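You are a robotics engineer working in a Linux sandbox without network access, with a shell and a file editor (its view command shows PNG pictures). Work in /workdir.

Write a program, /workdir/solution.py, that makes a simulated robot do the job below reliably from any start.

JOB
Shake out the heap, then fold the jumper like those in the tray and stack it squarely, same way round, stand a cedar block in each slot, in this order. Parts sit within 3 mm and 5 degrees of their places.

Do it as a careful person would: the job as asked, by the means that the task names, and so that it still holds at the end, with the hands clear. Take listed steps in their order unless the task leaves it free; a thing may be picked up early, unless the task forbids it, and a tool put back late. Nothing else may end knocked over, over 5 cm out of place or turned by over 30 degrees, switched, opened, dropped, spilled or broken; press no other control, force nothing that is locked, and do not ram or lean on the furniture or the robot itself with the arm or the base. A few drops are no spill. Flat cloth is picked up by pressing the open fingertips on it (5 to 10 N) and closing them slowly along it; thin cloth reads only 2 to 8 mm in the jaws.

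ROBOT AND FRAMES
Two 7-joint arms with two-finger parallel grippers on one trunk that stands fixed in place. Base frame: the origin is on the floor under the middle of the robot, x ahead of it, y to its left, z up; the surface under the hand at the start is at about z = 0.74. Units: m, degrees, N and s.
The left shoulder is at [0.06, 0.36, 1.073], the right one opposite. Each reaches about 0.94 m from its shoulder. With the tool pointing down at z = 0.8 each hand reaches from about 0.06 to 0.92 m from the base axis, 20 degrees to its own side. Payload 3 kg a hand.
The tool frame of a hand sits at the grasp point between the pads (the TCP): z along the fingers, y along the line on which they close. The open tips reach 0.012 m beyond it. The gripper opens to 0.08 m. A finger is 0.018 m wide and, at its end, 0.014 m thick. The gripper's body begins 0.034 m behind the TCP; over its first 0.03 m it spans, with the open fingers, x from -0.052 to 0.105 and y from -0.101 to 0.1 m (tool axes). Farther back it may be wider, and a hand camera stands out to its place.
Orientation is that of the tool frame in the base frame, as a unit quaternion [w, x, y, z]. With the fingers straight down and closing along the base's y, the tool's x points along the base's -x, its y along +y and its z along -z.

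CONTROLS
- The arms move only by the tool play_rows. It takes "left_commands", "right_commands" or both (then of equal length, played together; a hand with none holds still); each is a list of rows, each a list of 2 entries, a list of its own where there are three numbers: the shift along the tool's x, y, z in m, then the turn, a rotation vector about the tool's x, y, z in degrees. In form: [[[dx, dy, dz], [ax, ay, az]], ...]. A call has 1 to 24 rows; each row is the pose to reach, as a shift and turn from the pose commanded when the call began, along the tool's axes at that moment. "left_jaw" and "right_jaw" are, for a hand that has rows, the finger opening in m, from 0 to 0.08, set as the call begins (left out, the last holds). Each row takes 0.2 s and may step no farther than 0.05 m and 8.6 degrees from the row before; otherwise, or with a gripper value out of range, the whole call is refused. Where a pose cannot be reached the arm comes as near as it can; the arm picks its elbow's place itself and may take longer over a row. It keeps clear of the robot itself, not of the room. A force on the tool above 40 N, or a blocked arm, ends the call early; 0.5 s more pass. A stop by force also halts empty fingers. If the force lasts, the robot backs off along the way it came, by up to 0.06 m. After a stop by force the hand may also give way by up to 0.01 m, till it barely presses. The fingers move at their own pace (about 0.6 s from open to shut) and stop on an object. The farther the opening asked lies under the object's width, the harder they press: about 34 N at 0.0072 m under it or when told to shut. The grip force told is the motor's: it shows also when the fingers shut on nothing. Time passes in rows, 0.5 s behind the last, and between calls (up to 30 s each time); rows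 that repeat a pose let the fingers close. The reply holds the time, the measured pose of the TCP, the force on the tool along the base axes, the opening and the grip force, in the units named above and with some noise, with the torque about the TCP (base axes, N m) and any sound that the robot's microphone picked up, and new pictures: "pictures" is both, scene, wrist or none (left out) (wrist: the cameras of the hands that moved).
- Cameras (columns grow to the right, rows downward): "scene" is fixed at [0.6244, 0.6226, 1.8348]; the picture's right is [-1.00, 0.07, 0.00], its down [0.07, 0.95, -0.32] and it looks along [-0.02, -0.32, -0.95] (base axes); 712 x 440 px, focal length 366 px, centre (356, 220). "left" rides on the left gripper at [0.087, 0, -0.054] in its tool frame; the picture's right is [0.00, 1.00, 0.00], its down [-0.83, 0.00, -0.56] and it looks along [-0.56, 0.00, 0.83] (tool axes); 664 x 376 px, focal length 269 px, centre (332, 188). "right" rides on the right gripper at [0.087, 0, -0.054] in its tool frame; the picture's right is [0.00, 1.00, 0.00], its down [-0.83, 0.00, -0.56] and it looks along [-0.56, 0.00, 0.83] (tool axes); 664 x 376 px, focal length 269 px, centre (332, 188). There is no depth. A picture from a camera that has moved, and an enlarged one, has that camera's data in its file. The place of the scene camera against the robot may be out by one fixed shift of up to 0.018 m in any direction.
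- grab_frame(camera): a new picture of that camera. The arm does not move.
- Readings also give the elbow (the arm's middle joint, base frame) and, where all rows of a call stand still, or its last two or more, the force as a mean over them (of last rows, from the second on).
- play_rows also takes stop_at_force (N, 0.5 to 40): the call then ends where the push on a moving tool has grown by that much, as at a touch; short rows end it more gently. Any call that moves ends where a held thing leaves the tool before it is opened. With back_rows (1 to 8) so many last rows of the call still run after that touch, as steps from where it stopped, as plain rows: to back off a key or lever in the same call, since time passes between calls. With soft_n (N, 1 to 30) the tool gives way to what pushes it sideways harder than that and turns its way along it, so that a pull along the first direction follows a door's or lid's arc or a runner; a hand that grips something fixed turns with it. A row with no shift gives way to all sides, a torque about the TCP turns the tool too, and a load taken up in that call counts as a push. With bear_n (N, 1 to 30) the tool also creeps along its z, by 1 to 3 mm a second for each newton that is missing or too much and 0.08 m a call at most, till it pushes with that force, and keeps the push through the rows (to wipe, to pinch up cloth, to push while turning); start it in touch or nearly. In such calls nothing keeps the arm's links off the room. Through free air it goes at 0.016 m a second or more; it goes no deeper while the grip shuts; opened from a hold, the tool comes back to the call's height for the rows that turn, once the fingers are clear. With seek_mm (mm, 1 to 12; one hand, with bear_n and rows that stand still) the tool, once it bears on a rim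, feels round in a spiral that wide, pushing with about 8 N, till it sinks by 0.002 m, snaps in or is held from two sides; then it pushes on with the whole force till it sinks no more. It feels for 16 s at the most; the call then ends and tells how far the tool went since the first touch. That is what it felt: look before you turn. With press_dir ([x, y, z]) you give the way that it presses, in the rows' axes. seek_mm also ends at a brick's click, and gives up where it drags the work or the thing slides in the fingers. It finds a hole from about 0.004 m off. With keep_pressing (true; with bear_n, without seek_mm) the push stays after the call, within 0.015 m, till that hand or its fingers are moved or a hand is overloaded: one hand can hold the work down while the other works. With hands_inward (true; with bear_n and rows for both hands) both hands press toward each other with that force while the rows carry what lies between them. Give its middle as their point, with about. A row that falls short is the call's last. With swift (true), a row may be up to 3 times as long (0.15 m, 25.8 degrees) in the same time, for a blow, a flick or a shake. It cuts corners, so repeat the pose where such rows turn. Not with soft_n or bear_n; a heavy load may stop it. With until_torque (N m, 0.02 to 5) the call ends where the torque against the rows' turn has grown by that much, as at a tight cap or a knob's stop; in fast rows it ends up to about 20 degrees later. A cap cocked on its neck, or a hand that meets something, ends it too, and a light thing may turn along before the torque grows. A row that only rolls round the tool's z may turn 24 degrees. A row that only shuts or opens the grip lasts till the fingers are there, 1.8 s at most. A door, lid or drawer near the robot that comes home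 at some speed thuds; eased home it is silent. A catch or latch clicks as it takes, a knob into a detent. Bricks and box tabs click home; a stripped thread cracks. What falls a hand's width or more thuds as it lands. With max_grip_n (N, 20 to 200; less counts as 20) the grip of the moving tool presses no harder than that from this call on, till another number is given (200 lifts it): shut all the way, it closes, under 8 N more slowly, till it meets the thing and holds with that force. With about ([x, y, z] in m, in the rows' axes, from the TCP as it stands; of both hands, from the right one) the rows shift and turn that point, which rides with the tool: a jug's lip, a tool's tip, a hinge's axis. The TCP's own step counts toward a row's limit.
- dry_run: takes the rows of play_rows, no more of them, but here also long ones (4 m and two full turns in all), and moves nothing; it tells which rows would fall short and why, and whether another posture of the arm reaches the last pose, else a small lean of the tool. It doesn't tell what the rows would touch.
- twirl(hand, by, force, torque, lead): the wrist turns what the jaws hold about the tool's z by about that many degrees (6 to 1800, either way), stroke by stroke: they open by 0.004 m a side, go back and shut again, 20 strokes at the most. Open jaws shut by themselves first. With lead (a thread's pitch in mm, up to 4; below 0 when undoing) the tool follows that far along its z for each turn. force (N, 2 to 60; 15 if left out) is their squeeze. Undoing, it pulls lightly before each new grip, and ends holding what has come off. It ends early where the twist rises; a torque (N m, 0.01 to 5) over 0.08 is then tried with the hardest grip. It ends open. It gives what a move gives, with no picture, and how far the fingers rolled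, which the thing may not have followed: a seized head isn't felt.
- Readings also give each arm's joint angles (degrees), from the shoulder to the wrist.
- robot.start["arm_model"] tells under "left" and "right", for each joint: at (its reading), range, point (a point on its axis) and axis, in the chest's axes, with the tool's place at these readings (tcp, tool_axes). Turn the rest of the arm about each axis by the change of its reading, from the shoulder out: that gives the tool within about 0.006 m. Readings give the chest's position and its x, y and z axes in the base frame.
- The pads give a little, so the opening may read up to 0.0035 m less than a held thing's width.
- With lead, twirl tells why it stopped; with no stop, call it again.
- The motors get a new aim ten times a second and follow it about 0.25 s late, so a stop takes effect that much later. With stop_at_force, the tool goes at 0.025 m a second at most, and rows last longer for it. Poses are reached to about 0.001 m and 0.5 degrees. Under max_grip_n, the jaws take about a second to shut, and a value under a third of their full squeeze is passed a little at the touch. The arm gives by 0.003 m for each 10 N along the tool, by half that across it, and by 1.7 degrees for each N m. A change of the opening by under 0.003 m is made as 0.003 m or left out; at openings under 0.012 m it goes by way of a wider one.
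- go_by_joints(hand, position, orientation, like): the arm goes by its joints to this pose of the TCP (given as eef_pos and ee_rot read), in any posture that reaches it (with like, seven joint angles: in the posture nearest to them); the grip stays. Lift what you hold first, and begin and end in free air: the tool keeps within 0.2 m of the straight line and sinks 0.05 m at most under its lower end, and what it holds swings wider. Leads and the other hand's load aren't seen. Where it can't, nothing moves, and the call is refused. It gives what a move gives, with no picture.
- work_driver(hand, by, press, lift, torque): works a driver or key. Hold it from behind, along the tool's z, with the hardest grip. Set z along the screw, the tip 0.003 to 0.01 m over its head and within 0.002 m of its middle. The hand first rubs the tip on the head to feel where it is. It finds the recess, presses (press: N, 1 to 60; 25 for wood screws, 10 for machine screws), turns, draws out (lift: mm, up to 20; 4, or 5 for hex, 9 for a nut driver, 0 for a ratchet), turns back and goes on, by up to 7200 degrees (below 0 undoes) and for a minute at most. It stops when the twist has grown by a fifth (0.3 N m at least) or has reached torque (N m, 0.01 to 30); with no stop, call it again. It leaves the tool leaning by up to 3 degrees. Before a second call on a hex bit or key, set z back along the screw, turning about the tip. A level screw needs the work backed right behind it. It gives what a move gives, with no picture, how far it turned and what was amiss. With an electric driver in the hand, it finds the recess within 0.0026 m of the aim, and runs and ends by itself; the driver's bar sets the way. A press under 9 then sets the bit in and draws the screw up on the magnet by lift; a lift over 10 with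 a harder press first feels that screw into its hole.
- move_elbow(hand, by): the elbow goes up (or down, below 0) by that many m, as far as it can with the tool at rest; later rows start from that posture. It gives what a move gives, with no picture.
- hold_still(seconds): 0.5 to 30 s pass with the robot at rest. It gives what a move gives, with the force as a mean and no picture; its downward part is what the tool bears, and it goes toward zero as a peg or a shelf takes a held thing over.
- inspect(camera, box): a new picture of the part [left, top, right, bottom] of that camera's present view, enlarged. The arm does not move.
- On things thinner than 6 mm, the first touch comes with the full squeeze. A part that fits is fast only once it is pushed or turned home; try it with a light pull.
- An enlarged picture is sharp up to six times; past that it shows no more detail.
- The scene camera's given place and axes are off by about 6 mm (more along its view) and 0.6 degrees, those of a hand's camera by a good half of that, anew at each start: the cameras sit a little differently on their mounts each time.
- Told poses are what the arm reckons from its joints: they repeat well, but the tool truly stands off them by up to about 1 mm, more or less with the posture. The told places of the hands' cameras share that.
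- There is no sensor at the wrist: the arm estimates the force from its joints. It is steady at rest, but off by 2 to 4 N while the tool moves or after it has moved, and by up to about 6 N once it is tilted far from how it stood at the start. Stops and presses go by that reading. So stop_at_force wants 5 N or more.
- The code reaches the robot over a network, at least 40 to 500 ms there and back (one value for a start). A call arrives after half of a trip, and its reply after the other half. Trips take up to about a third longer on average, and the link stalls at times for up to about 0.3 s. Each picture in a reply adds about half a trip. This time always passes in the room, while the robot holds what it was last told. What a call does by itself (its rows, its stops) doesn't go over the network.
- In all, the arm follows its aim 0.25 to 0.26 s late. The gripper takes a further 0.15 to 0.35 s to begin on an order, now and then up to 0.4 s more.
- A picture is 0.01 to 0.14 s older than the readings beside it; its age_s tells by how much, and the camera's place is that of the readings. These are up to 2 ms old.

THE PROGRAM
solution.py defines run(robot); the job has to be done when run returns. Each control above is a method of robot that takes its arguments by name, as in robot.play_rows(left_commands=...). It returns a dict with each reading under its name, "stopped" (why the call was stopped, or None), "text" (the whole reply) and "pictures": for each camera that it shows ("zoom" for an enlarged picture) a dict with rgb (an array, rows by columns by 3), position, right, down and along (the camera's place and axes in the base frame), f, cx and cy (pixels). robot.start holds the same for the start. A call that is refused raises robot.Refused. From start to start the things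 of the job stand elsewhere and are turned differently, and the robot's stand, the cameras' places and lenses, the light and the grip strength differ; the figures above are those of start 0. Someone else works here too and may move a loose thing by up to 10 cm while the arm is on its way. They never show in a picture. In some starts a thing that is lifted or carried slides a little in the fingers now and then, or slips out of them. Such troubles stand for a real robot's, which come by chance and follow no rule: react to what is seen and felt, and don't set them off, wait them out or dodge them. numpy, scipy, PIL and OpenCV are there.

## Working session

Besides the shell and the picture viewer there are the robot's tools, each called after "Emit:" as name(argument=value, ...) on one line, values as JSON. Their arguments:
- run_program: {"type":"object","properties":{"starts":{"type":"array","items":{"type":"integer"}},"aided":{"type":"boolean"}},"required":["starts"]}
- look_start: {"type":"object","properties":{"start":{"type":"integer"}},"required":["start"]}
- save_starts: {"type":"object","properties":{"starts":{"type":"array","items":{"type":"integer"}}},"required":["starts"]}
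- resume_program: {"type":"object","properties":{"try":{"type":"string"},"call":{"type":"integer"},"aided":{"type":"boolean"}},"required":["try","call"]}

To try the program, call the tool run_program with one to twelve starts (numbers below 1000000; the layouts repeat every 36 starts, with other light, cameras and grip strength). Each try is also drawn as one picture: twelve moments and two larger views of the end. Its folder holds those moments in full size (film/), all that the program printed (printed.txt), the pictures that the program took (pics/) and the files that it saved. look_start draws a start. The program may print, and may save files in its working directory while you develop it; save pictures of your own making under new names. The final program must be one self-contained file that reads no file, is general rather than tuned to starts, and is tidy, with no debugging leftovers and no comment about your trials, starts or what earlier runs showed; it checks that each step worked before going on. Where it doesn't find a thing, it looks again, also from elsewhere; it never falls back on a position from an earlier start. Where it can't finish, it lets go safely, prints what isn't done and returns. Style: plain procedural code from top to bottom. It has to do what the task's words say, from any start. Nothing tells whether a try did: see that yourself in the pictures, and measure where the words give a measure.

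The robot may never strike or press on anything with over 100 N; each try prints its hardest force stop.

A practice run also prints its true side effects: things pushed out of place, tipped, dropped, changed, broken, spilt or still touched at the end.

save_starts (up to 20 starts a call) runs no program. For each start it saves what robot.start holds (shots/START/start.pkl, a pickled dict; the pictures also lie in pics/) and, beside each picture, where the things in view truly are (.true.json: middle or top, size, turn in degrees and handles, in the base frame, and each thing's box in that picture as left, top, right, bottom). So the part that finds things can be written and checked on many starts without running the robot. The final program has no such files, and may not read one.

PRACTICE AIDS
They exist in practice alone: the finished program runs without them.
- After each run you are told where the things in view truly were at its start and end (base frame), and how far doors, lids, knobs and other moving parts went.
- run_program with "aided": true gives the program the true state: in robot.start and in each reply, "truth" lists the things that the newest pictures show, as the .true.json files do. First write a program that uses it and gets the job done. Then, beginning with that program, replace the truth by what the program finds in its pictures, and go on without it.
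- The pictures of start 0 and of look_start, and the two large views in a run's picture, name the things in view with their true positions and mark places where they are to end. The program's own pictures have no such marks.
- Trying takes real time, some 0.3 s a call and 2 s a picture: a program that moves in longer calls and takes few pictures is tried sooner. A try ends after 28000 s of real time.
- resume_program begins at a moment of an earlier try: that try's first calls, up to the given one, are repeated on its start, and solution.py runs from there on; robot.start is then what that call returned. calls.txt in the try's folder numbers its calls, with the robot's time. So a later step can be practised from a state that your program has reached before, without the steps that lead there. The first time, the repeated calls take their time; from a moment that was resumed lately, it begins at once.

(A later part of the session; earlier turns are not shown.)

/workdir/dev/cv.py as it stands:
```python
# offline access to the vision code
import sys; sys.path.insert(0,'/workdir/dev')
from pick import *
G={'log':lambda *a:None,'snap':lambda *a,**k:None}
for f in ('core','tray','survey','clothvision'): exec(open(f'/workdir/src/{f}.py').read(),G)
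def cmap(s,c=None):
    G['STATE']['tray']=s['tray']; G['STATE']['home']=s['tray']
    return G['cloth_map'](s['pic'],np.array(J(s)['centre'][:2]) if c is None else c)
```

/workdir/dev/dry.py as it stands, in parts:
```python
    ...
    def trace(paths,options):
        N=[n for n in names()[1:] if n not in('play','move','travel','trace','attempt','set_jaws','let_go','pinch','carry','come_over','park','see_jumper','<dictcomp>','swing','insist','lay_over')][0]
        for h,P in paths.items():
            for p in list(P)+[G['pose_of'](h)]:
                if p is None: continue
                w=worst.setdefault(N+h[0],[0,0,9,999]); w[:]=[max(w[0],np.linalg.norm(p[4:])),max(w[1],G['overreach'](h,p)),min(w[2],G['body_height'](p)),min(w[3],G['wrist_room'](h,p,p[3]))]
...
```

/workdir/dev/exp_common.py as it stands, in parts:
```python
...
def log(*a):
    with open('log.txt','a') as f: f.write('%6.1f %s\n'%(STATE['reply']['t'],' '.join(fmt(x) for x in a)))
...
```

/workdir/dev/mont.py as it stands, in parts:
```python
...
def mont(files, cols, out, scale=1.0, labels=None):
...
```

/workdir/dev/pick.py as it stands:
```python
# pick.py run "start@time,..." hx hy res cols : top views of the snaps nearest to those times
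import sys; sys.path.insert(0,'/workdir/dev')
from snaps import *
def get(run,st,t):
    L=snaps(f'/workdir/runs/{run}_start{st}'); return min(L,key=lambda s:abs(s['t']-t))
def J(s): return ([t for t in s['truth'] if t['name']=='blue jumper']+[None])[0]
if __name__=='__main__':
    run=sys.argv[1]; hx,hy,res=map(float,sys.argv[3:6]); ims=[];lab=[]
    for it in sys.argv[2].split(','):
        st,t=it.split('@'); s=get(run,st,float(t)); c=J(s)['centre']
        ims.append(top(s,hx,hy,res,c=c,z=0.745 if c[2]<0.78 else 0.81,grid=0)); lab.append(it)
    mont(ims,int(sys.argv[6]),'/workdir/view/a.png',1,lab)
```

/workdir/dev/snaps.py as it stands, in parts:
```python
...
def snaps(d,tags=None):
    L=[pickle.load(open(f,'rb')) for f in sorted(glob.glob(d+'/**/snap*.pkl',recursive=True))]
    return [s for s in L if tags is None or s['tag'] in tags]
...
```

View /workdir/view/a.png

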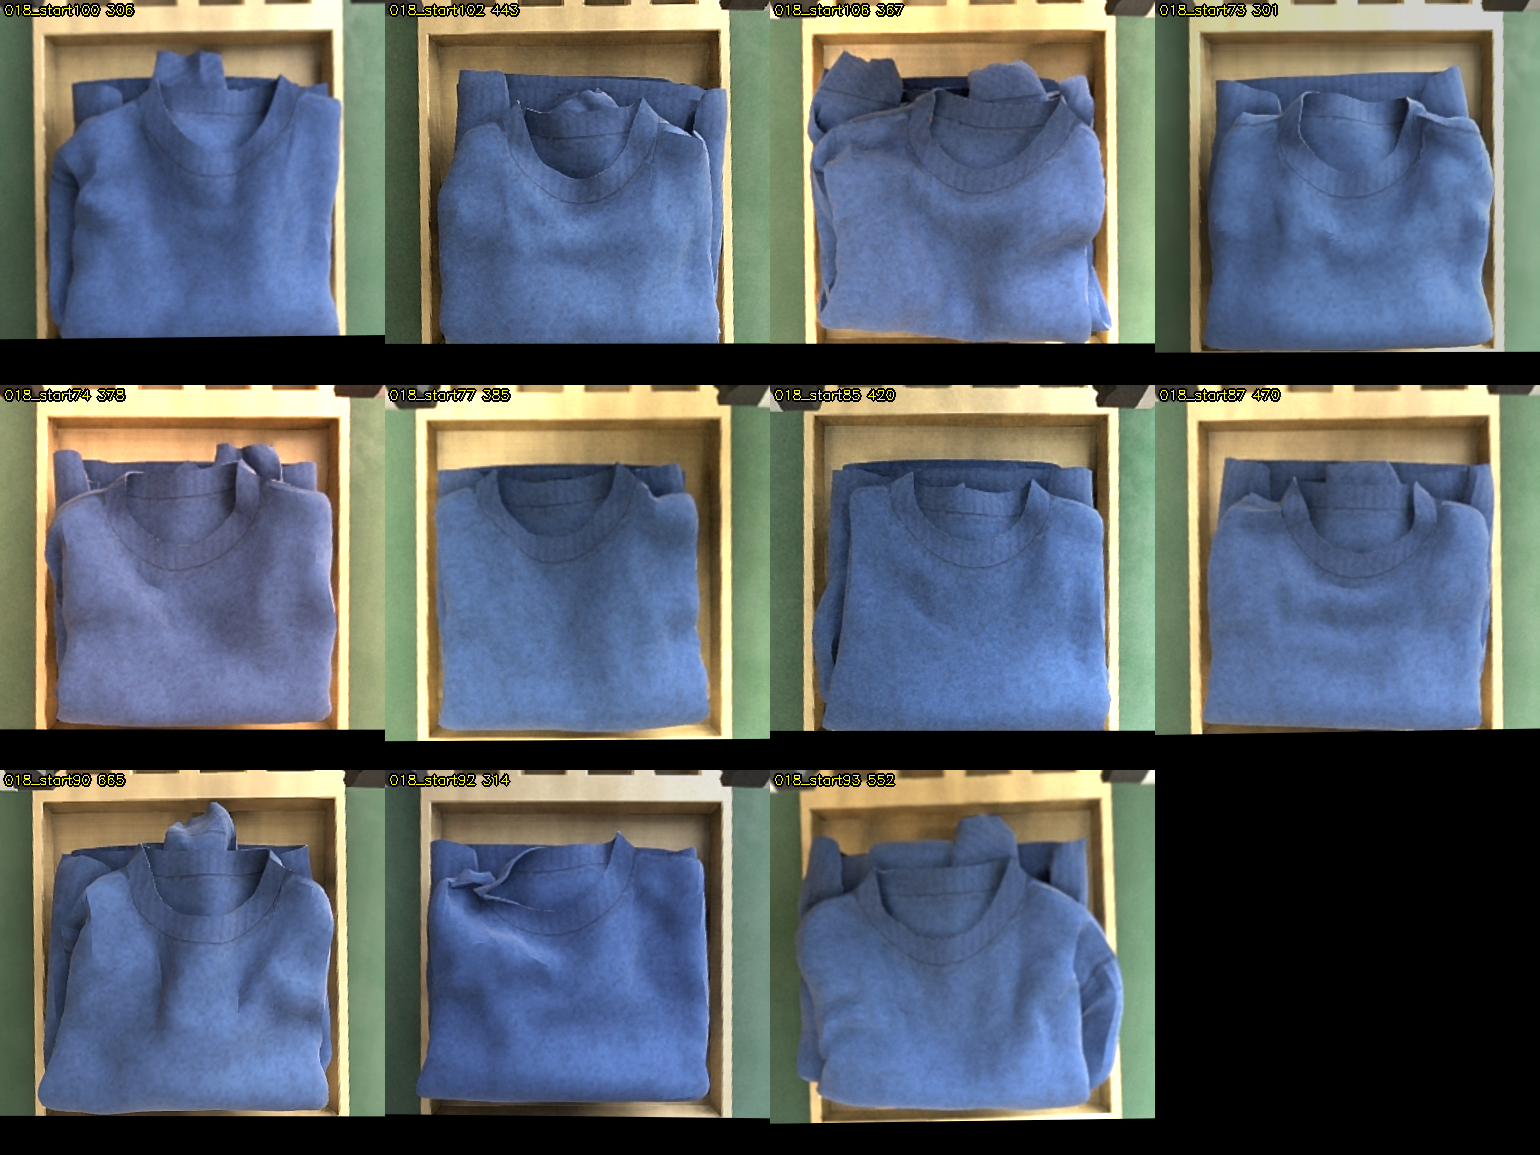

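```bash
cd /workdir && cat tmp/t32.py; python3 tmp/t32.py 018 100,106,74,90,93,92
```

```text
# strip, pack and stack side by side, each turned into its own frame
import sys; sys.path.insert(0,'/workdir/dev')
from cv import *
import re
def arr(l,k=0): return np.array(eval(re.findall(r'\[[^\[\]]*\]',l)[k]))
def view(s,place,hx,hy,res,z,lines=()):
    P=G['placed'](place,G['grid']((0,0),(hx,hy),z,res))[::-1,::-1]
    im=np.stack([G['sample'](s['pic'],s['pic']['rgb'][...,k],P) for k in range(3)],-1)
    im=np.clip(im*170/np.percentile(im[...,2],85),0,255).astype(np.uint8).copy()
    for v in (-0.092,0,0.092): x=int((hy-v)/res); im[::4,x]=(255,255,0)
    for u in lines: y=int((hx-u)/res); im[y,::4]=(255,255,0)
    return im
run=sys.argv[1]; ims=[];lab=[]
for it in sys.argv[2].split(','):
    st,r=(it.split(':')+['0'])[:2]; r=int(r); d=f'/workdir/runs/{run}_start{st}'; L=snaps(d); txt=open(d+'/log.txt').read().split('\n')
    i=[i for i,l in enumerate(txt) if ' pack ' in l][r]
    last=lambda k:[x for x in txt[:i] if k in x][-1]
    place=arr(last(' flat ')); sl=last(' strip '); strip=np.r_[G['placed'](place,arr(sl)),place[2]+float(sl.split('] ')[1].split()[0])]; length=float(sl.split('] ')[1].split()[1])
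    near=lambda t,tag='see_jumper':min((s for s in L if s['tag']==tag),key=lambda s:abs(s['t']-t))
    T=lambda l:float(l.split()[0])
    at=lambda u:np.r_[G['placed'](strip,(u,0)),strip[2]]
    ims+=[view(near(T(sl)),at(length/2),0.19,0.125,0.001,0.748,(0,)),view(near(T(txt[i])),at(0.75*length),0.125,0.125,0.00075,0.756,(-0.092,0.092))]
    pile=arr(last(' pile ')); ims.append(view(near(T(txt[i])+40,'stack_faults'),pile,0.125,0.125,0.00075,0.818,(-0.092,0.092))); lab+=[it,'pack %.1f'%(arr(txt[i])[2]-strip[2]),'']
mont(ims,6,'/workdir/view/a.png',1,lab)
```

View /workdir/view/a.png

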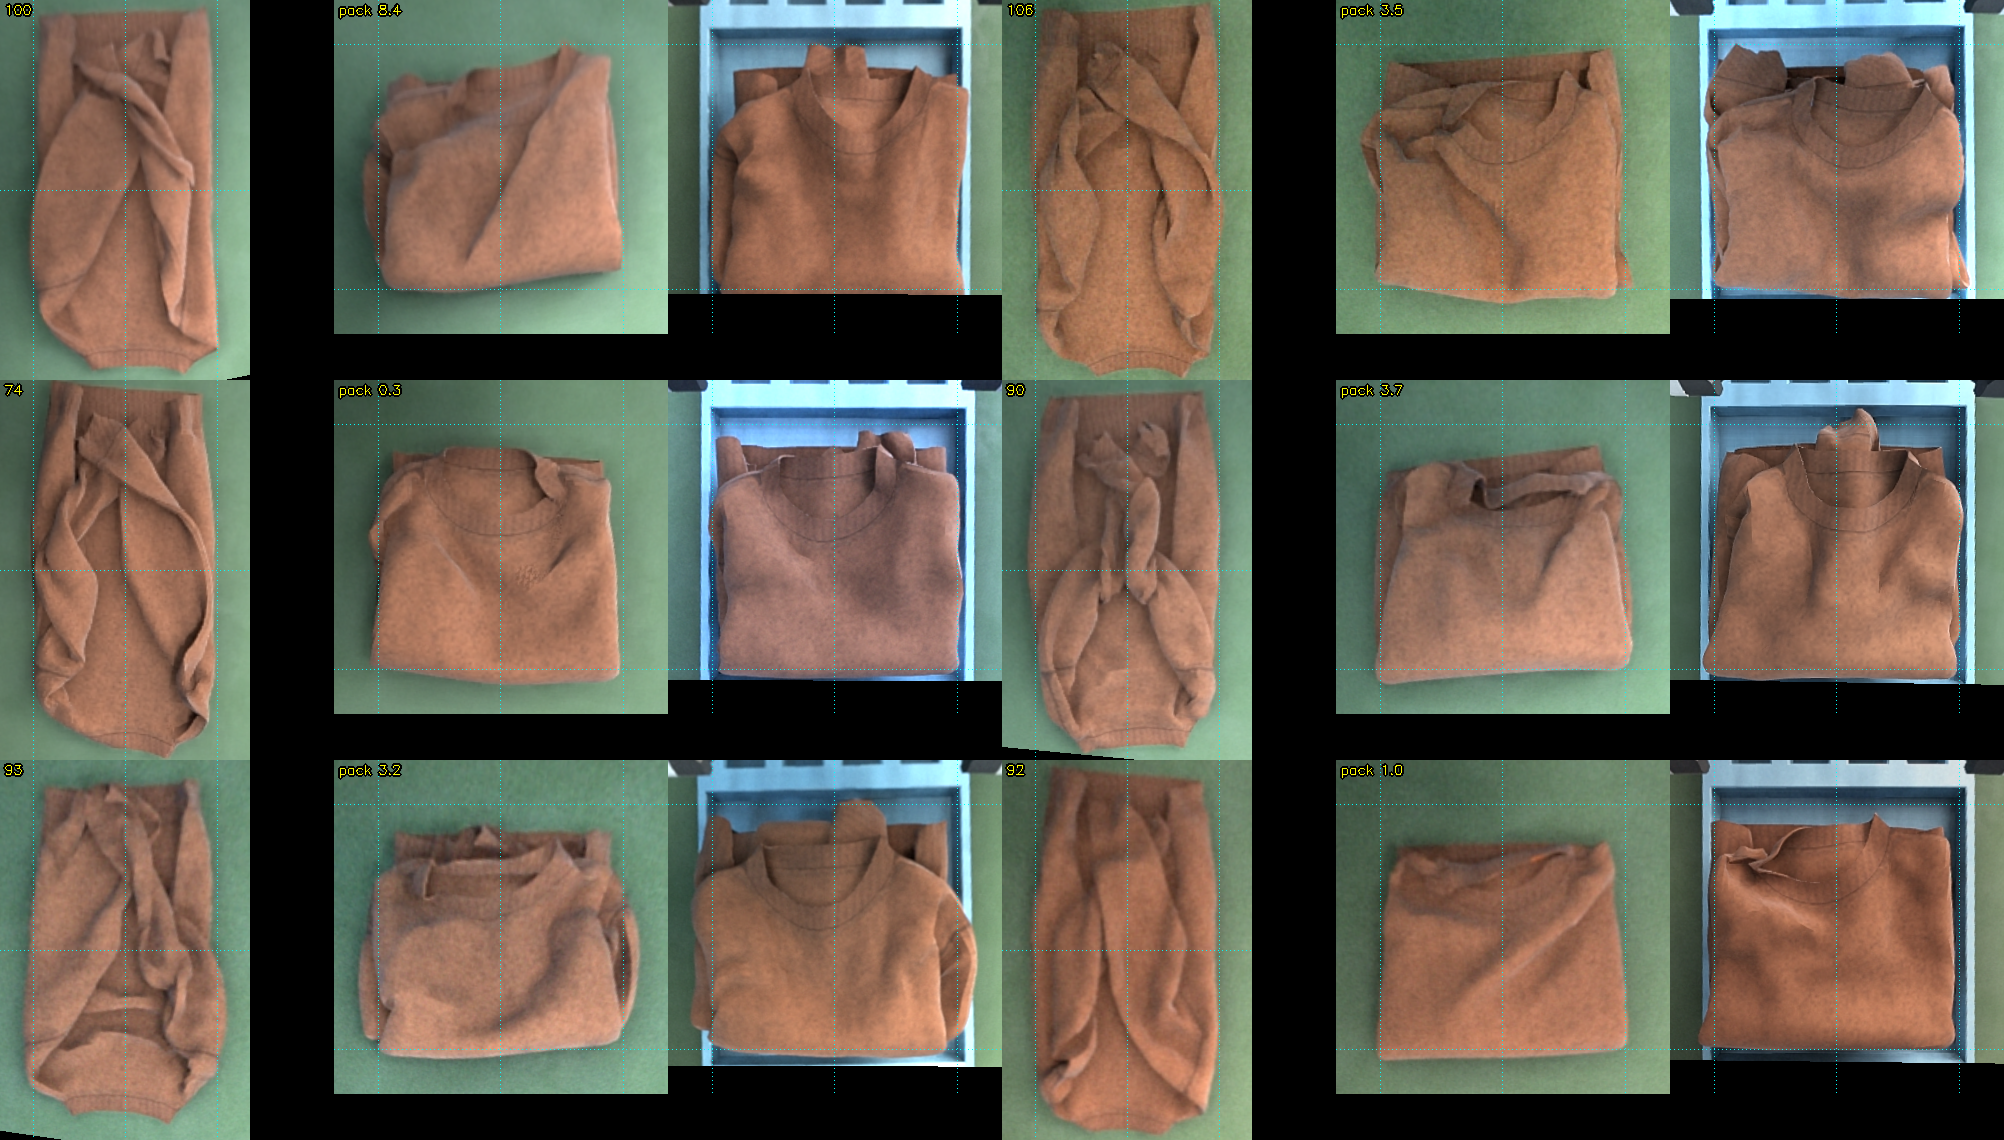

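```bash
cd /workdir && grep -A1 -E " strip " runs/018_start*/log.txt | grep pinch | cut -c10-170; echo; awk '$2>100 && $2<113 || $2>250 && $2<292' runs/018_start72/trace.txt | cut -c1-420
```

```text
start100/log.txt- 232.3 pinch {left: [0.0006, -0.0034, 0.0021], right: [0.0033, 0.0033, 0.0027]} [0.0027, 0.0066]
start102/log.txt- 363.6 pinch {left: [0.0018, -0.0031, 0.0031], right: [0.0021, 0.0024, 0.0035]} [0.0024, 0.001]
start106/log.txt- 301.7 pinch {left: [0.0018, -0.0045, 0.0026], right: [0.0017, 0.0025, 0.0019]} [0.0025, 0.0017]
start72/log.txt- 255.4 pinch {left: [0.0013, -0.0029, 0.0031], right: [0.0025, 0.0045, 0.003]} [0.0034, 0.0028]
start73/log.txt- 228.5 pinch {left: [0.0014, -0.0027, 0.0026], right: [0.0017, 0.0029, 0.0022]} [0.0032, 0.0024]
start74/log.txt- 312.6 pinch {left: [0.0018, -0.0034, 0.0037], right: [0.0016, 0.0032, 0.0024]} [0.0038, 0.0027]
start77/log.txt- 236.4 pinch {left: [0.0014, -0.0029, 0.0028], right: [0.002, 0.003, 0.0031]} [0.0, 0.0032]
start77/log.txt- 267.0 pinch {left: [0.0018, -0.0033, 0.0018], right: [0.0016, 0.0045, 0.0029]} [0.0, 0.0036]
start77/log.txt- 293.6 pinch {left: [0.0021, -0.0035, 0.003], right: [0.0011, 0.0037, 0.0033]} [0.0, 0.0036]
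start77/log.txt- 323.8 pinch {left: [0.0021, -0.0032, 0.0028], right: [0.0026, 0.0039, 0.0031]} [0.0079, 0.004]
start85/log.txt- 360.5 pinch {left: [0.0011, -0.0035, 0.0036], right: [0.0026, 0.0026, 0.0025]} [0.0025, 0.0018]
start87/log.txt- 401.5 pinch {left: [0.002, -0.0025, 0.003], right: [0.0018, 0.0046, 0.0027]} [0.0032, 0.002]
start90/log.txt- 482.9 pinch {left: [0.0023, -0.0047, 0.0041], right: [-0.0001, 0.0033, 0.0016]} [0.0027, 0.0]
start90/log.txt- 515.4 pinch {left: [0.0026, -0.0044, 0.0028], right: [0.0012, 0.0022, 0.0016]} [0.0023, 0.0]
start90/log.txt- 547.1 pinch {left: [0.0024, -0.0035, 0.0034], right: [0.0001, 0.0029, 0.0016]} [0.0031, 0.0]
start90/log.txt- 579.2 pinch {left: [0.0022, -0.0027, 0.0033], right: [0.0011, 0.0039, 0.0024]} [0.0035, 0.002]
start92/log.txt- 247.1 pinch {left: [0.0019, -0.0031, 0.0031], right: [0.0023, 0.0028, 0.003]} [0.0034, 0.0034]
start93/log.txt- 441.7 pinch {left: [0.0014, -0.0022, 0.0023], right: [0.0007, 0.0034, 0.0016]} [0.0022, 0.0]
start93/log.txt- 469.8 pinch {left: [0.0024, -0.0042, 0.002], right: [0.0021, 0.0036, 0.0028]} [0.004, 0.0025]

 36  100.5 pinch<turn_hem<insist n4 {'bear_n': 7} | l [0.373, 0.46, 0.755, -93, 0, 0] F[-0.9, 2.2, 5.7] w0.0447 q[-18, 18, 0, 165, -2, -3, -110] | r [0.361, 0.247, 0.754, 87, 1, 0] F[-0.1, -0.2, 5.4] w0.0449 q[62, 49, 2, 95, -3, 36, -21]  
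 37  103.6 set_jaws<pinch<turn_hem n3 {'bear_n': 7, 'left_jaw': 0.0, 'right_jaw': 0.0} | l [0.372, 0.46, 0.755, -93, 0, 0] F[-1.3, 1.3, 6.3] w0.0025 q[-18, 18, 0, 165, -2, -3, -110] | r [0.361, 0.247, 0.754, 87, 1, 0] F[0.6, 0.2, 5.8] w0.0031 q[62, 49, 2, 94, -3, 37, -21]  
 38  108.1 move<attempt<lay_over n18 {} | l [0.79, 0.434, 0.763, -94, 0, 0] F[-1.0, -0.8, 1.3] w0.0025 q[-9, 57, 4, 76, -5, 47, -97] | r [0.762, 0.22, 0.824, 87, 39, 32] F[-0.6, 2.2, 0.5] w0.0029 q[39, 92, 2, 24, -4, 14, -45]  SHORT ['right hand out of reach, approached as far as the arm can: row 17 (row 17: the arm is stretched; short by 0.026 m and 1.0 degrees)']
 39  109.1 move<attempt<lay_over n2 {} | l [0.789, 0.436, 0.766, -93, 0, 0] F[-0.7, -1.3, 0.5] w0.0025 q[-9, 57, 4, 76, -4, 47, -97] | r [0.762, 0.22, 0.824, 87, 39, 32] F[-2.0, 2.2, 0.3] w0.0029 q[39, 90, 0, 28, -2, 12, -46]  SHORT ['right hand out of reach, approached as far as the arm can: row 1 (row 1: the arm is stretched; short by 0.021 m and 1.0 degrees)']
 40  110.1 move<attempt<lay_over n2 {} | l [0.789, 0.436, 0.766, -93, 0, 0] F[-0.7, -0.8, 0.6] w0.0025 q[-9, 57, 4, 77, -4, 46, -97] | r [0.762, 0.219, 0.823, 87, 39, 32] F[-1.6, 2.4, 0.5] w0.0029 q[39, 90, 0, 27, -2, 12, -46]  SHORT ['right hand out of reach, approached as far as the arm can: row 1 (row 1: the arm is stretched; short by 0.021 m and 1.0 degrees)']
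 41  111.1 move<attempt<lay_over n2 {} | l [0.789, 0.436, 0.766, -93, 0, 0] F[-0.8, -0.2, 0.7] w0.0025 q[-9, 57, 4, 77, -5, 46, -96] | r [0.762, 0.219, 0.823, 87, 39, 32] F[-1.4, 2.5, 0.8] w0.0029 q[39, 90, 0, 27, -2, 12, -46]  SHORT ['right hand out of reach, approached as far as the arm can: row 1 (row 1: the arm is stretched; short by 0.021 m and 1.0 degrees)']
 42  112.6 set_jaws<let_go<lay_over n1 {'left_jaw': 0.04, 'right_jaw': 0.04} | l [0.789, 0.436, 0.766, -93, 0, 0] F[-0.7, 0.8, 0.3] w0.0405 q[-9, 57, 4, 77, -5, 46, -97] | r [0.762, 0.219, 0.823, 87, 39, 32] F[-1.4, 1.4, 1.0] w0.0400 q[39, 90, 1, 27, -2, 12, -46]  
101  251.6 pinch<take_shoulders<insist n4 {'bear_n': 7} | l [0.486, 0.39, 0.76, -91, 6, -15] F[0.2, -1.0, 2.1] w0.0449 q[-3, 23, 2, 144, 64, 16, -154] | r [0.488, 0.26, 0.758, 89, 6, 15] F[-1.0, -0.4, 2.5] w0.0449 q[50, 56, 5, 86, -1, 23, -35]  
102  253.2 pinch<take_shoulders<insist n4 {'bear_n': 7} | l [0.487, 0.389, 0.758, -91, 6, -15] F[-0.6, 2.0, 6.8] w0.0449 q[-3, 24, 2, 144, 63, 16, -154] | r [0.488, 0.26, 0.758, 89, 6, 15] F[-1.9, -1.5, 5.2] w0.0449 q[50, 56, 6, 85, -1, 23, -35]  
103  255.4 set_jaws<pinch<take_shoulders n3 {'bear_n': 7, 'left_jaw': 0.0, 'right_jaw': 0.0} | l [0.488, 0.388, 0.757, -91, 6, -15] F[-0.9, -0.6, 10.1] w0.0034 q[-3, 24, 2, 144, 64, 16, -154] | r [0.489, 0.262, 0.757, 89, 6, 15] F[-0.2, 0.7, 6.7] w0.0028 q[50, 57, 5, 85, -1, 23, -35]  
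104  258.9 move<attempt<lay_over n15 {} | l [0.783, 0.383, 0.796, -91, 0, -15] F[-1.0, -4.5, 4.8] w0.0034 q[1, 53, -8, 79, 28, 53, -113] | r [0.745, 0.251, 0.854, 89, 33, 43] F[0.7, 7.3, -4.1] w0.0027 q[36, 89, 22, 27, -2, 12, -62]  SHORT ['right hand out of reach, approached as far as the arm can: row 13 (row 13: the arm is stretched; short by 0.021 m and 1.0 degrees)']
105  259.9 move<attempt<lay_over n3 {} | l [0.79, 0.384, 0.782, -91, 0, -15] F[-1.2, -3.6, 5.7] w0.0034 q[1, 56, -8, 76, 28, 53, -112] | r [0.745, 0.251, 0.852, 89, 33, 43] F[1.6, 5.8, -3.9] w0.0025 q[36, 89, 22, 29, -1, 12, -63]  SHORT ['right hand out of reach, approached as far as the arm can: row 1 (row 1: the arm is stretched; short by 0.021 m and 1.0 degrees)']
106  260.9 move<attempt<lay_over n3 {} | l [0.793, 0.385, 0.776, -91, 0, -15] F[-2.5, -5.9, 6.6] w0.0034 q[1, 58, -8, 74, 27, 54, -112] | r [0.746, 0.25, 0.851, 89, 33, 43] F[1.5, 7.4, -5.8] w0.0025 q[36, 90, 22, 27, -1, 12, -63]  SHORT ['right hand out of reach, approached as far as the arm can: row 1 (row 1: the arm is stretched; short by 0.02 m and 1.0 degrees)']
107  262.0 move<attempt<lay_over n3 {} | l [0.796, 0.385, 0.774, -91, 0, -15] F[-4.0, -6.5, 7.1] w0.0034 q[1, 58, -8, 73, 27, 54, -112] | r [0.745, 0.25, 0.849, 89, 33, 43] F[2.1, 7.8, -5.2] w0.0025 q[35, 88, 22, 30, 0, 11, -63]  SHORT ['right hand out of reach, approached as far as the arm can: row 1 (row 1: the arm is stretched; short by 0.02 m and 1.0 degrees)']
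108  264.1 set_jaws<let_go<lay_over n1 {'left_jaw': 0.04, 'right_jaw': 0.04} | l [0.796, 0.386, 0.773, -91, -1, -15] F[-0.5, 0.0, 1.6] w0.0403 q[1, 58, -8, 73, 27, 54, -112] | r [0.746, 0.249, 0.849, 89, 33, 43] F[-0.1, 1.0, -0.9] w0.0405 q[35, 88, 22, 30, 0, 11, -63]  
109  266.7 move<let_go<lay_over n8 {} | l [0.794, 0.448, 0.881, -91, 0, -15] F[-2.1, 0.1, 2.2] w0.0403 q[-4, 49, -9, 73, 24, 63, -113] | r [0.746, 0.19, 0.963, 89, 33, 43] F[-1.0, 1.8, 0.9] w0.0405 q[22, 58, 26, 72, -1, 1, -63]  
110  267.7 move<travel<park n1 {} | l [0.793, 0.448, 0.91, -91, 0, -15] F[-0.2, -0.5, 0.4] w0.0403 q[-4, 46, -9, 73, 23, 66, -112]  
111  270.2 attempt<travel<park n0 {'goal': [0.4, 0.84, 1.1, 0.0, 0.0, 0.0]} | l [0.398, 0.841, 1.1, 0, 0, 0] F[-0.7, 2.7, -0.6] w0.0403 q[-51, 6, -4, 107, 1, 67, -55]  
112  274.4 move<look<check_tray n17 {'pictures': 'wrist', 'right_jaw': 0.08} | r [0.491, -0.059, 1.075, 0, -24, 0] F[0.4, -0.6, 0.8] w0.0799 q[21, 9, 10, 105, 11, 88, 29]  
113  276.7 attempt<travel<park n0 {'goal': [0.4, -0.16, 1.1, 0.0, 0.0, 0.0]} | r [0.399, -0.16, 1.1, 0, 0, 0] F[-0.1, 0.6, 0.9] w0.0799 q[30, -28, 0, 143, 0, 66, 30]  
114  280.9 move<look<see_jumper n16 {'pictures': 'wrist', 'left_jaw': 0.08} | l [0.762, 0.32, 0.996, 0, -16, 0] F[0.8, -0.4, 1.4] w0.0799 q[-8, 47, 19, 59, -11, 92, 8]  
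115  284.8 attempt<travel<come_over n0 {'goal': [0.675, 0.439, 0.914, -90.605, 6.841, -15.073]} | l [0.675, 0.439, 0.914, -90, 7, -15] F[-1.3, 0.4, 0.7] w0.0799 q[-35, 24, 26, 115, 9, 39, -109]  
116  288.1 attempt<travel<come_over n0 {'goal': [0.667, 0.202, 0.915, 44.395, 39.511, 31.758]} | r [0.667, 0.202, 0.915, 45, 40, 32] F[-0.5, 1.2, 0.1] w0.0799 q[49, 51, -8, 88, 0, -9, 2]  
117  289.9 move<pinch<lift_by_fold n4 {'left_jaw': 0.056, 'right_jaw': 0.056} | l [0.674, 0.39, 0.778, -91, 6, -15] F[-0.8, 0.9, 0.6] w0.0560 q[-28, 40, 23, 115, 4, 24, -105] | r [0.668, 0.252, 0.783, 44, 39, 31] F[0.5, 1.1, 1.1] w0.0560 q[53, 76, -12, 62, 4, -6, 6] STOP stopped in row 4 (right hand): the force on the tool passed its limit at 40 N (the readings are from after the 
118  291.2 set_jaws<let_go<attempt n1 {'left_jaw': 0.05} | l [0.674, 0.39, 0.779, -91, 6, -15] F[-1.2, 0.9, 0.6] w0.0500 q[-28, 40, 23, 115, 4, 24, -105]  
```

```bash
cd /workdir && awk '$2>222 && $2<330' runs/018_start77/trace.txt | sed 's/q\[[^]]*\]//g' | cut -c1-330; ls runs/018_start77/pics | head -20
```

```text
 96  222.7 move<look<see_jumper n3 {'pictures': 'wrist', 'left_jaw': 0.08} | l [0.663, 0.132, 1.118, 0, -22, 0] F[-0.4, -0.7, 0.2] w0.0799   
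 97  226.6 attempt<travel<come_over n0 {'goal': [0.454, 0.228, 0.914, -83.032, 7.775, -14.161]} | l [0.454, 0.228, 0.914, -83, 8, -14] F[0.4, -1.8, -0.6] w0.0799   
 98  229.3 attempt<travel<come_over n0 {'goal': [0.476, -0.005, 0.914, 96.968, 4.136, 15.617]} | r [0.476, -0.005, 0.913, 97, 4, 16] F[-2.0, -0.6, -2.2] w0.0398   
 99  231.1 move<pinch<take_shoulders n4 {'left_jaw': 0.045, 'right_jaw': 0.045} | l [0.453, 0.176, 0.766, -83, 7, -14] F[-0.9, -1.5, -0.5] w0.0450  | r [0.477, 0.045, 0.767, 97, 4, 15] F[0.1, -0.3, -0.9] w0.0446   
100  232.6 pinch<take_shoulders<insist n4 {'bear_n': 7} | l [0.455, 0.175, 0.758, -83, 7, -14] F[-0.5, -1.1, 0.7] w0.0450  | r [0.477, 0.047, 0.759, 97, 4, 15] F[-1.0, 0.1, 1.0] w0.0446   
101  234.1 pinch<take_shoulders<insist n4 {'bear_n': 7} | l [0.455, 0.175, 0.757, -83, 7, -14] F[-1.2, 0.8, 6.7] w0.0448  | r [0.477, 0.047, 0.757, 97, 4, 15] F[-3.3, -3.6, 7.2] w0.0448   
102  236.4 set_jaws<pinch<take_shoulders n3 {'bear_n': 7, 'left_jaw': 0.0, 'right_jaw': 0.0} | l [0.455, 0.175, 0.757, -83, 7, -14] F[0.5, 0.8, 7.4] w0.0000  | r [0.478, 0.048, 0.757, 97, 4, 15] F[1.1, -0.6, 9.1] w0.0032   
103  243.1 set_jaws<let_go<pinch n1 {'left_jaw': 0.045, 'right_jaw': 0.045} | l [0.455, 0.175, 0.758, -83, 7, -14] F[-1.5, 0.9, 1.9] w0.0454  | r [0.478, 0.047, 0.758, 97, 4, 15] F[1.0, -0.3, 1.1] w0.0450   
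104  245.4 move<let_go<pinch n7 {} | l [0.455, 0.234, 0.864, -83, 8, -14] F[-0.4, -1.7, -1.4] w0.0452  | r [0.477, -0.012, 0.863, 97, 4, 16] F[0.5, 1.7, -0.9] w0.0454   
105  246.4 move<travel<park n2 {} | r [0.478, -0.012, 0.91, 97, 4, 16] F[1.0, 0.7, -2.8] w0.0454   
106  249.1 attempt<travel<park n0 {'goal': [0.4, -0.34, 1.1, 0.0, 0.0, 0.0]} | r [0.4, -0.34, 1.1, 0, 0, 0] F[1.0, -0.3, 0.1] w0.0454   
107  252.8 move<look<see_jumper n15 {'pictures': 'wrist', 'left_jaw': 0.08} | l [0.661, 0.133, 1.118, 0, -22, 0] F[-0.9, 1.5, 0.2] w0.0799   
108  256.9 attempt<travel<come_over n0 {'goal': [0.44, 0.227, 0.914, -83.258, 7.72, -14.192]} | l [0.44, 0.226, 0.914, -83, 8, -14] F[-0.9, -0.4, -1.9] w0.0799   
109  259.5 attempt<travel<come_over n0 {'goal': [0.472, -0.005, 0.914, 96.742, 4.197, 15.601]} | r [0.473, -0.004, 0.914, 97, 4, 15] F[0.5, -0.6, -1.5] w0.0454   
110  261.4 move<pinch<take_shoulders n4 {'left_jaw': 0.052, 'right_jaw': 0.052} | l [0.44, 0.176, 0.767, -83, 8, -14] F[-0.7, -0.1, -0.1] w0.0520  | r [0.472, 0.045, 0.766, 97, 4, 16] F[0.5, 1.5, -0.8] w0.0524   
111  262.8 pinch<take_shoulders<insist n4 {'bear_n': 7} | l [0.441, 0.174, 0.759, -83, 8, -14] F[-0.5, -0.1, -0.6] w0.0520  | r [0.473, 0.048, 0.758, 97, 4, 16] F[-1.1, -0.7, 5.8] w0.0526   
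112  264.3 pinch<take_shoulders<insist n4 {'bear_n': 7} | l [0.441, 0.174, 0.758, -84, 7, -14] F[-0.4, 2.6, 6.7] w0.0518  | r [0.473, 0.048, 0.758, 97, 4, 16] F[0.7, -1.1, 6.9] w0.0524   
113  267.0 set_jaws<pinch<take_shoulders n3 {'bear_n': 7, 'left_jaw': 0.0, 'right_jaw': 0.0} | l [0.442, 0.173, 0.756, -84, 8, -14] F[-1.7, 0.2, 6.5] w0.0000  | r [0.474, 0.05, 0.757, 97, 4, 16] F[-1.2, 0.1, 7.6] w0.0036   
114  269.6 set_jaws<let_go<pinch n1 {'left_jaw': 0.052, 'right_jaw': 0.052} | l [0.444, 0.174, 0.758, -84, 8, -14] F[3.6, -0.3, 3.7] w0.0506  | r [0.475, 0.05, 0.758, 97, 5, 16] F[2.3, -0.1, 1.2] w0.0513   
115  271.9 move<let_go<pinch n7 {} | l [0.442, 0.233, 0.864, -84, 8, -14] F[-1.0, -1.4, -1.9] w0.0517  | r [0.473, -0.01, 0.863, 97, 4, 16] F[0.5, 1.7, -2.8] w0.0517   
116  272.9 move<travel<park n2 {} | r [0.473, -0.01, 0.91, 97, 4, 16] F[1.3, 0.7, -1.6] w0.0517   
117  275.6 attempt<travel<park n0 {'goal': [0.4, -0.34, 1.1, 0.0, 0.0, 0.0]} | r [0.4, -0.34, 1.099, 0, 0, 0] F[-0.3, 0.6, 0.3] w0.0517   
118  279.4 move<look<see_jumper n15 {'pictures': 'wrist', 'left_jaw': 0.08} | l [0.662, 0.134, 1.117, 0, -22, 0] F[-1.0, -0.2, 0.2] w0.0796   
119  283.4 attempt<travel<come_over n0 {'goal': [0.44, 0.23, 0.914, -84.385, 7.439, -14.341]} | l [0.44, 0.23, 0.914, -85, 8, -14] F[-0.6, -1.5, -0.9] w0.0796   
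120  286.1 attempt<travel<come_over n0 {'goal': [0.466, -0.002, 0.914, 95.615, 4.504, 15.515]} | r [0.467, -0.002, 0.914, 96, 5, 15] F[0.9, 1.5, 0.2] w0.0517   
121  288.0 move<pinch<take_shoulders n4 {'left_jaw': 0.059, 'right_jaw': 0.059} | l [0.441, 0.18, 0.767, -84, 8, -14] F[-1.4, -0.6, -1.2] w0.0587  | r [0.466, 0.048, 0.767, 96, 5, 16] F[0.0, 0.8, -0.5] w0.0587   
122  289.5 pinch<take_shoulders<insist n4 {'bear_n': 7} | l [0.442, 0.177, 0.758, -84, 7, -14] F[-1.6, -2.0, 1.8] w0.0587  | r [0.466, 0.05, 0.759, 96, 5, 16] F[-1.3, 0.2, 2.9] w0.0587   
123  291.0 pinch<take_shoulders<insist n4 {'bear_n': 7} | l [0.442, 0.177, 0.758, -84, 7, -14] F[-0.9, -1.7, 6.1] w0.0583  | r [0.466, 0.05, 0.758, 96, 4, 16] F[-2.7, -1.9, 7.0] w0.0589   
124  293.6 set_jaws<pinch<take_shoulders n3 {'bear_n': 7, 'left_jaw': 0.0, 'right_jaw': 0.0} | l [0.442, 0.177, 0.757, -84, 8, -14] F[-2.1, -0.5, 6.4] w0.0000  | r [0.468, 0.052, 0.757, 96, 5, 16] F[0.6, -0.9, 6.8] w0.0036   
125  296.4 set_jaws<let_go<pinch n1 {'left_jaw': 0.059, 'right_jaw': 0.059} | l [0.444, 0.177, 0.76, -84, 7, -14] F[2.1, -1.5, 7.8] w0.0581  | r [0.468, 0.052, 0.759, 96, 5, 16] F[0.8, 1.6, 1.5] w0.0589   
126  298.5 move<let_go<pinch n7 {} | l [0.442, 0.237, 0.864, -85, 8, -14] F[-1.4, -0.3, -1.0] w0.0590  | r [0.467, -0.009, 0.863, 96, 5, 16] F[-0.2, 0.4, -1.2] w0.0592   
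127  299.6 move<travel<park n2 {} | r [0.466, -0.008, 0.91, 96, 5, 16] F[-0.5, -0.8, -1.9] w0.0592   
128  302.2 attempt<travel<park n0 {'goal': [0.4, -0.34, 1.1, 0.0, 0.0, 0.0]} | r [0.4, -0.34, 1.1, 0, 0, 0] F[0.2, 1.5, -0.7] w0.0592   
129  306.0 move<look<see_jumper n15 {'pictures': 'wrist', 'left_jaw': 0.08} | l [0.662, 0.135, 1.117, 0, -22, -1] F[-0.8, -0.2, -0.5] w0.0799   
130  310.1 attempt<travel<come_over n0 {'goal': [0.424, 0.223, 0.914, -81.247, 8.213, -13.912]} | l [0.424, 0.223, 0.914, -81, 8, -14] F[-2.1, -1.6, -1.7] w0.0799   
131  312.8 attempt<travel<come_over n0 {'goal': [0.455, -0.008, 0.914, 98.753, 3.648, 15.738]} | r [0.454, -0.007, 0.914, 99, 4, 16] F[0.1, -1.0, -1.4] w0.0592   
132  314.7 move<pinch<take_shoulders n4 {'left_jaw': 0.064, 'right_jaw': 0.064} | l [0.423, 0.172, 0.766, -81, 8, -14] F[-0.6, -1.8, -1.0] w0.0641  | r [0.456, 0.042, 0.767, 99, 4, 16] F[1.2, 0.4, -1.7] w0.0643   
133  316.2 pinch<take_shoulders<insist n4 {'bear_n': 7} | l [0.425, 0.171, 0.758, -81, 8, -14] F[-0.8, -1.1, 3.1] w0.0639  | r [0.456, 0.044, 0.759, 99, 3, 16] F[-1.3, -1.9, 6.9] w0.0643   
134  317.7 pinch<take_shoulders<insist n4 {'bear_n': 7} | l [0.425, 0.171, 0.758, -81, 8, -14] F[-0.6, -1.2, 6.9] w0.0637  | r [0.456, 0.044, 0.759, 99, 3, 16] F[-1.2, -1.9, 6.1] w0.0643   
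135  323.8 set_jaws<pinch<take_shoulders n3 {'bear_n': 7, 'left_jaw': 0.0, 'right_jaw': 0.0} | l [0.426, 0.17, 0.757, -81, 9, -14] F[-1.1, -0.3, 6.7] w0.0079  | r [0.457, 0.046, 0.757, 99, 4, 16] F[-1.6, 0.7, 7.7] w0.0040   
136  327.1 move<attempt<lay_over n13 {} | l [0.723, 0.218, 0.766, -82, 1, -15] F[-2.2, -2.5, 3.2] w0.0070  | r [0.73, 0.085, 0.766, 99, 0, 16] F[-0.8, -0.4, 2.0] w0.0038   
137  328.4 set_jaws<let_go<lay_over n1 {'left_jaw': 0.04, 'right_jaw': 0.04} | l [0.723, 0.218, 0.766, -82, 2, -15] F[-0.5, -1.1, 1.1] w0.0400  | r [0.729, 0.084, 0.765, 99, 0, 16] F[0.4, 0.4, 0.0] w0.0398   
000_left.json
000_left.png
000_right.json
000_right.png
000_scene.json
000_scene.png
001_right.json
001_right.png
002_right.json
002_right.png
003_right.json
003_right.png
005_right.json
005_right.png
009_left.json
009_left.png
011_left.json
011_left.png
024_right.json
024_right.png
```

```bash
cd /workdir && cat > tmp/t39.py <<'EOF'
# collar end of the strip with the fingers' places
import sys; sys.path.insert(0,'/workdir/dev')
from cv import *
import re
def arr(l,k=0): return np.array(eval(re.findall(r'\[[^\[\]]*\]',l)[k]))
T=lambda l:float(l.split()[0])
ims=[];lab=[]
for run in sys.argv[1:]:
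  for d in sorted(glob.glob(f'/workdir/runs/{run}_start*')):
    L=snaps(d); txt=open(d+'/log.txt').read().split('\n'); tr=open(d+'/trace.txt').read().split('\n')
    for i,l in enumerate(txt):
        if ' strip [' not in l or ' pinch ' not in txt[i+1]: continue
        place=arr([x for x in txt[:i] if ' flat ' in x][-1]); strip=np.r_[G['placed'](place,arr(l)),place[2]+float(l.split('] ')[1].split()[0])]
        s=min((s for s in L if s['tag']=='see_jumper'),key=lambda s:abs(s['t']-T(l)))
        res=0.0006; at=np.r_[G['placed'](strip,(0.04,0)),strip[2]]
        P=G['placed'](at,G['grid']((0,0),(0.07,0.11),0.746,res))[::-1,::-1]
        im=np.stack([G['sample'](s['pic'],s['pic']['rgb'][...,k],P) for k in range(3)],-1)
        im=np.clip(im*190/np.percentile(im[...,2],85),0,255).astype(np.uint8)[...,::-1].copy()
        a=[x for x in tr if x and T(l)<float(x.split()[1]) and ' pinch<take_sh' in x][0]
        w=[float(x) for x in re.findall(r' w([\d.]+)',a)]
        for h,m in enumerate(re.findall(r'\| [lr] (\[[^\]]*\])',a)):
            p=np.array(eval(m),float); R=G['rotation'](p)
            for sg in (-1,1):
                Q=p[:3]+R.apply([[x,sg*(w[h]/2+y),0.012] for x,y in ((-.009,0),(.009,0),(.009,.014),(-.009,.014))])
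                q=G['own'](at,Q); cv2.polylines(im,[np.c_[(0.11-q[:,1])/res,(0.07-q[:,0])/res].astype(np.int32)],True,(255,255,0))
        ims.append(im); lab.append(d[-12:].split('start')[1]+' '+txt[i+1].split('} ')[1])
mont(ims,5,'/workdir/view/a.png',1,lab)
EOF
python3 tmp/t39.py 018
```

```text
(no output)
```

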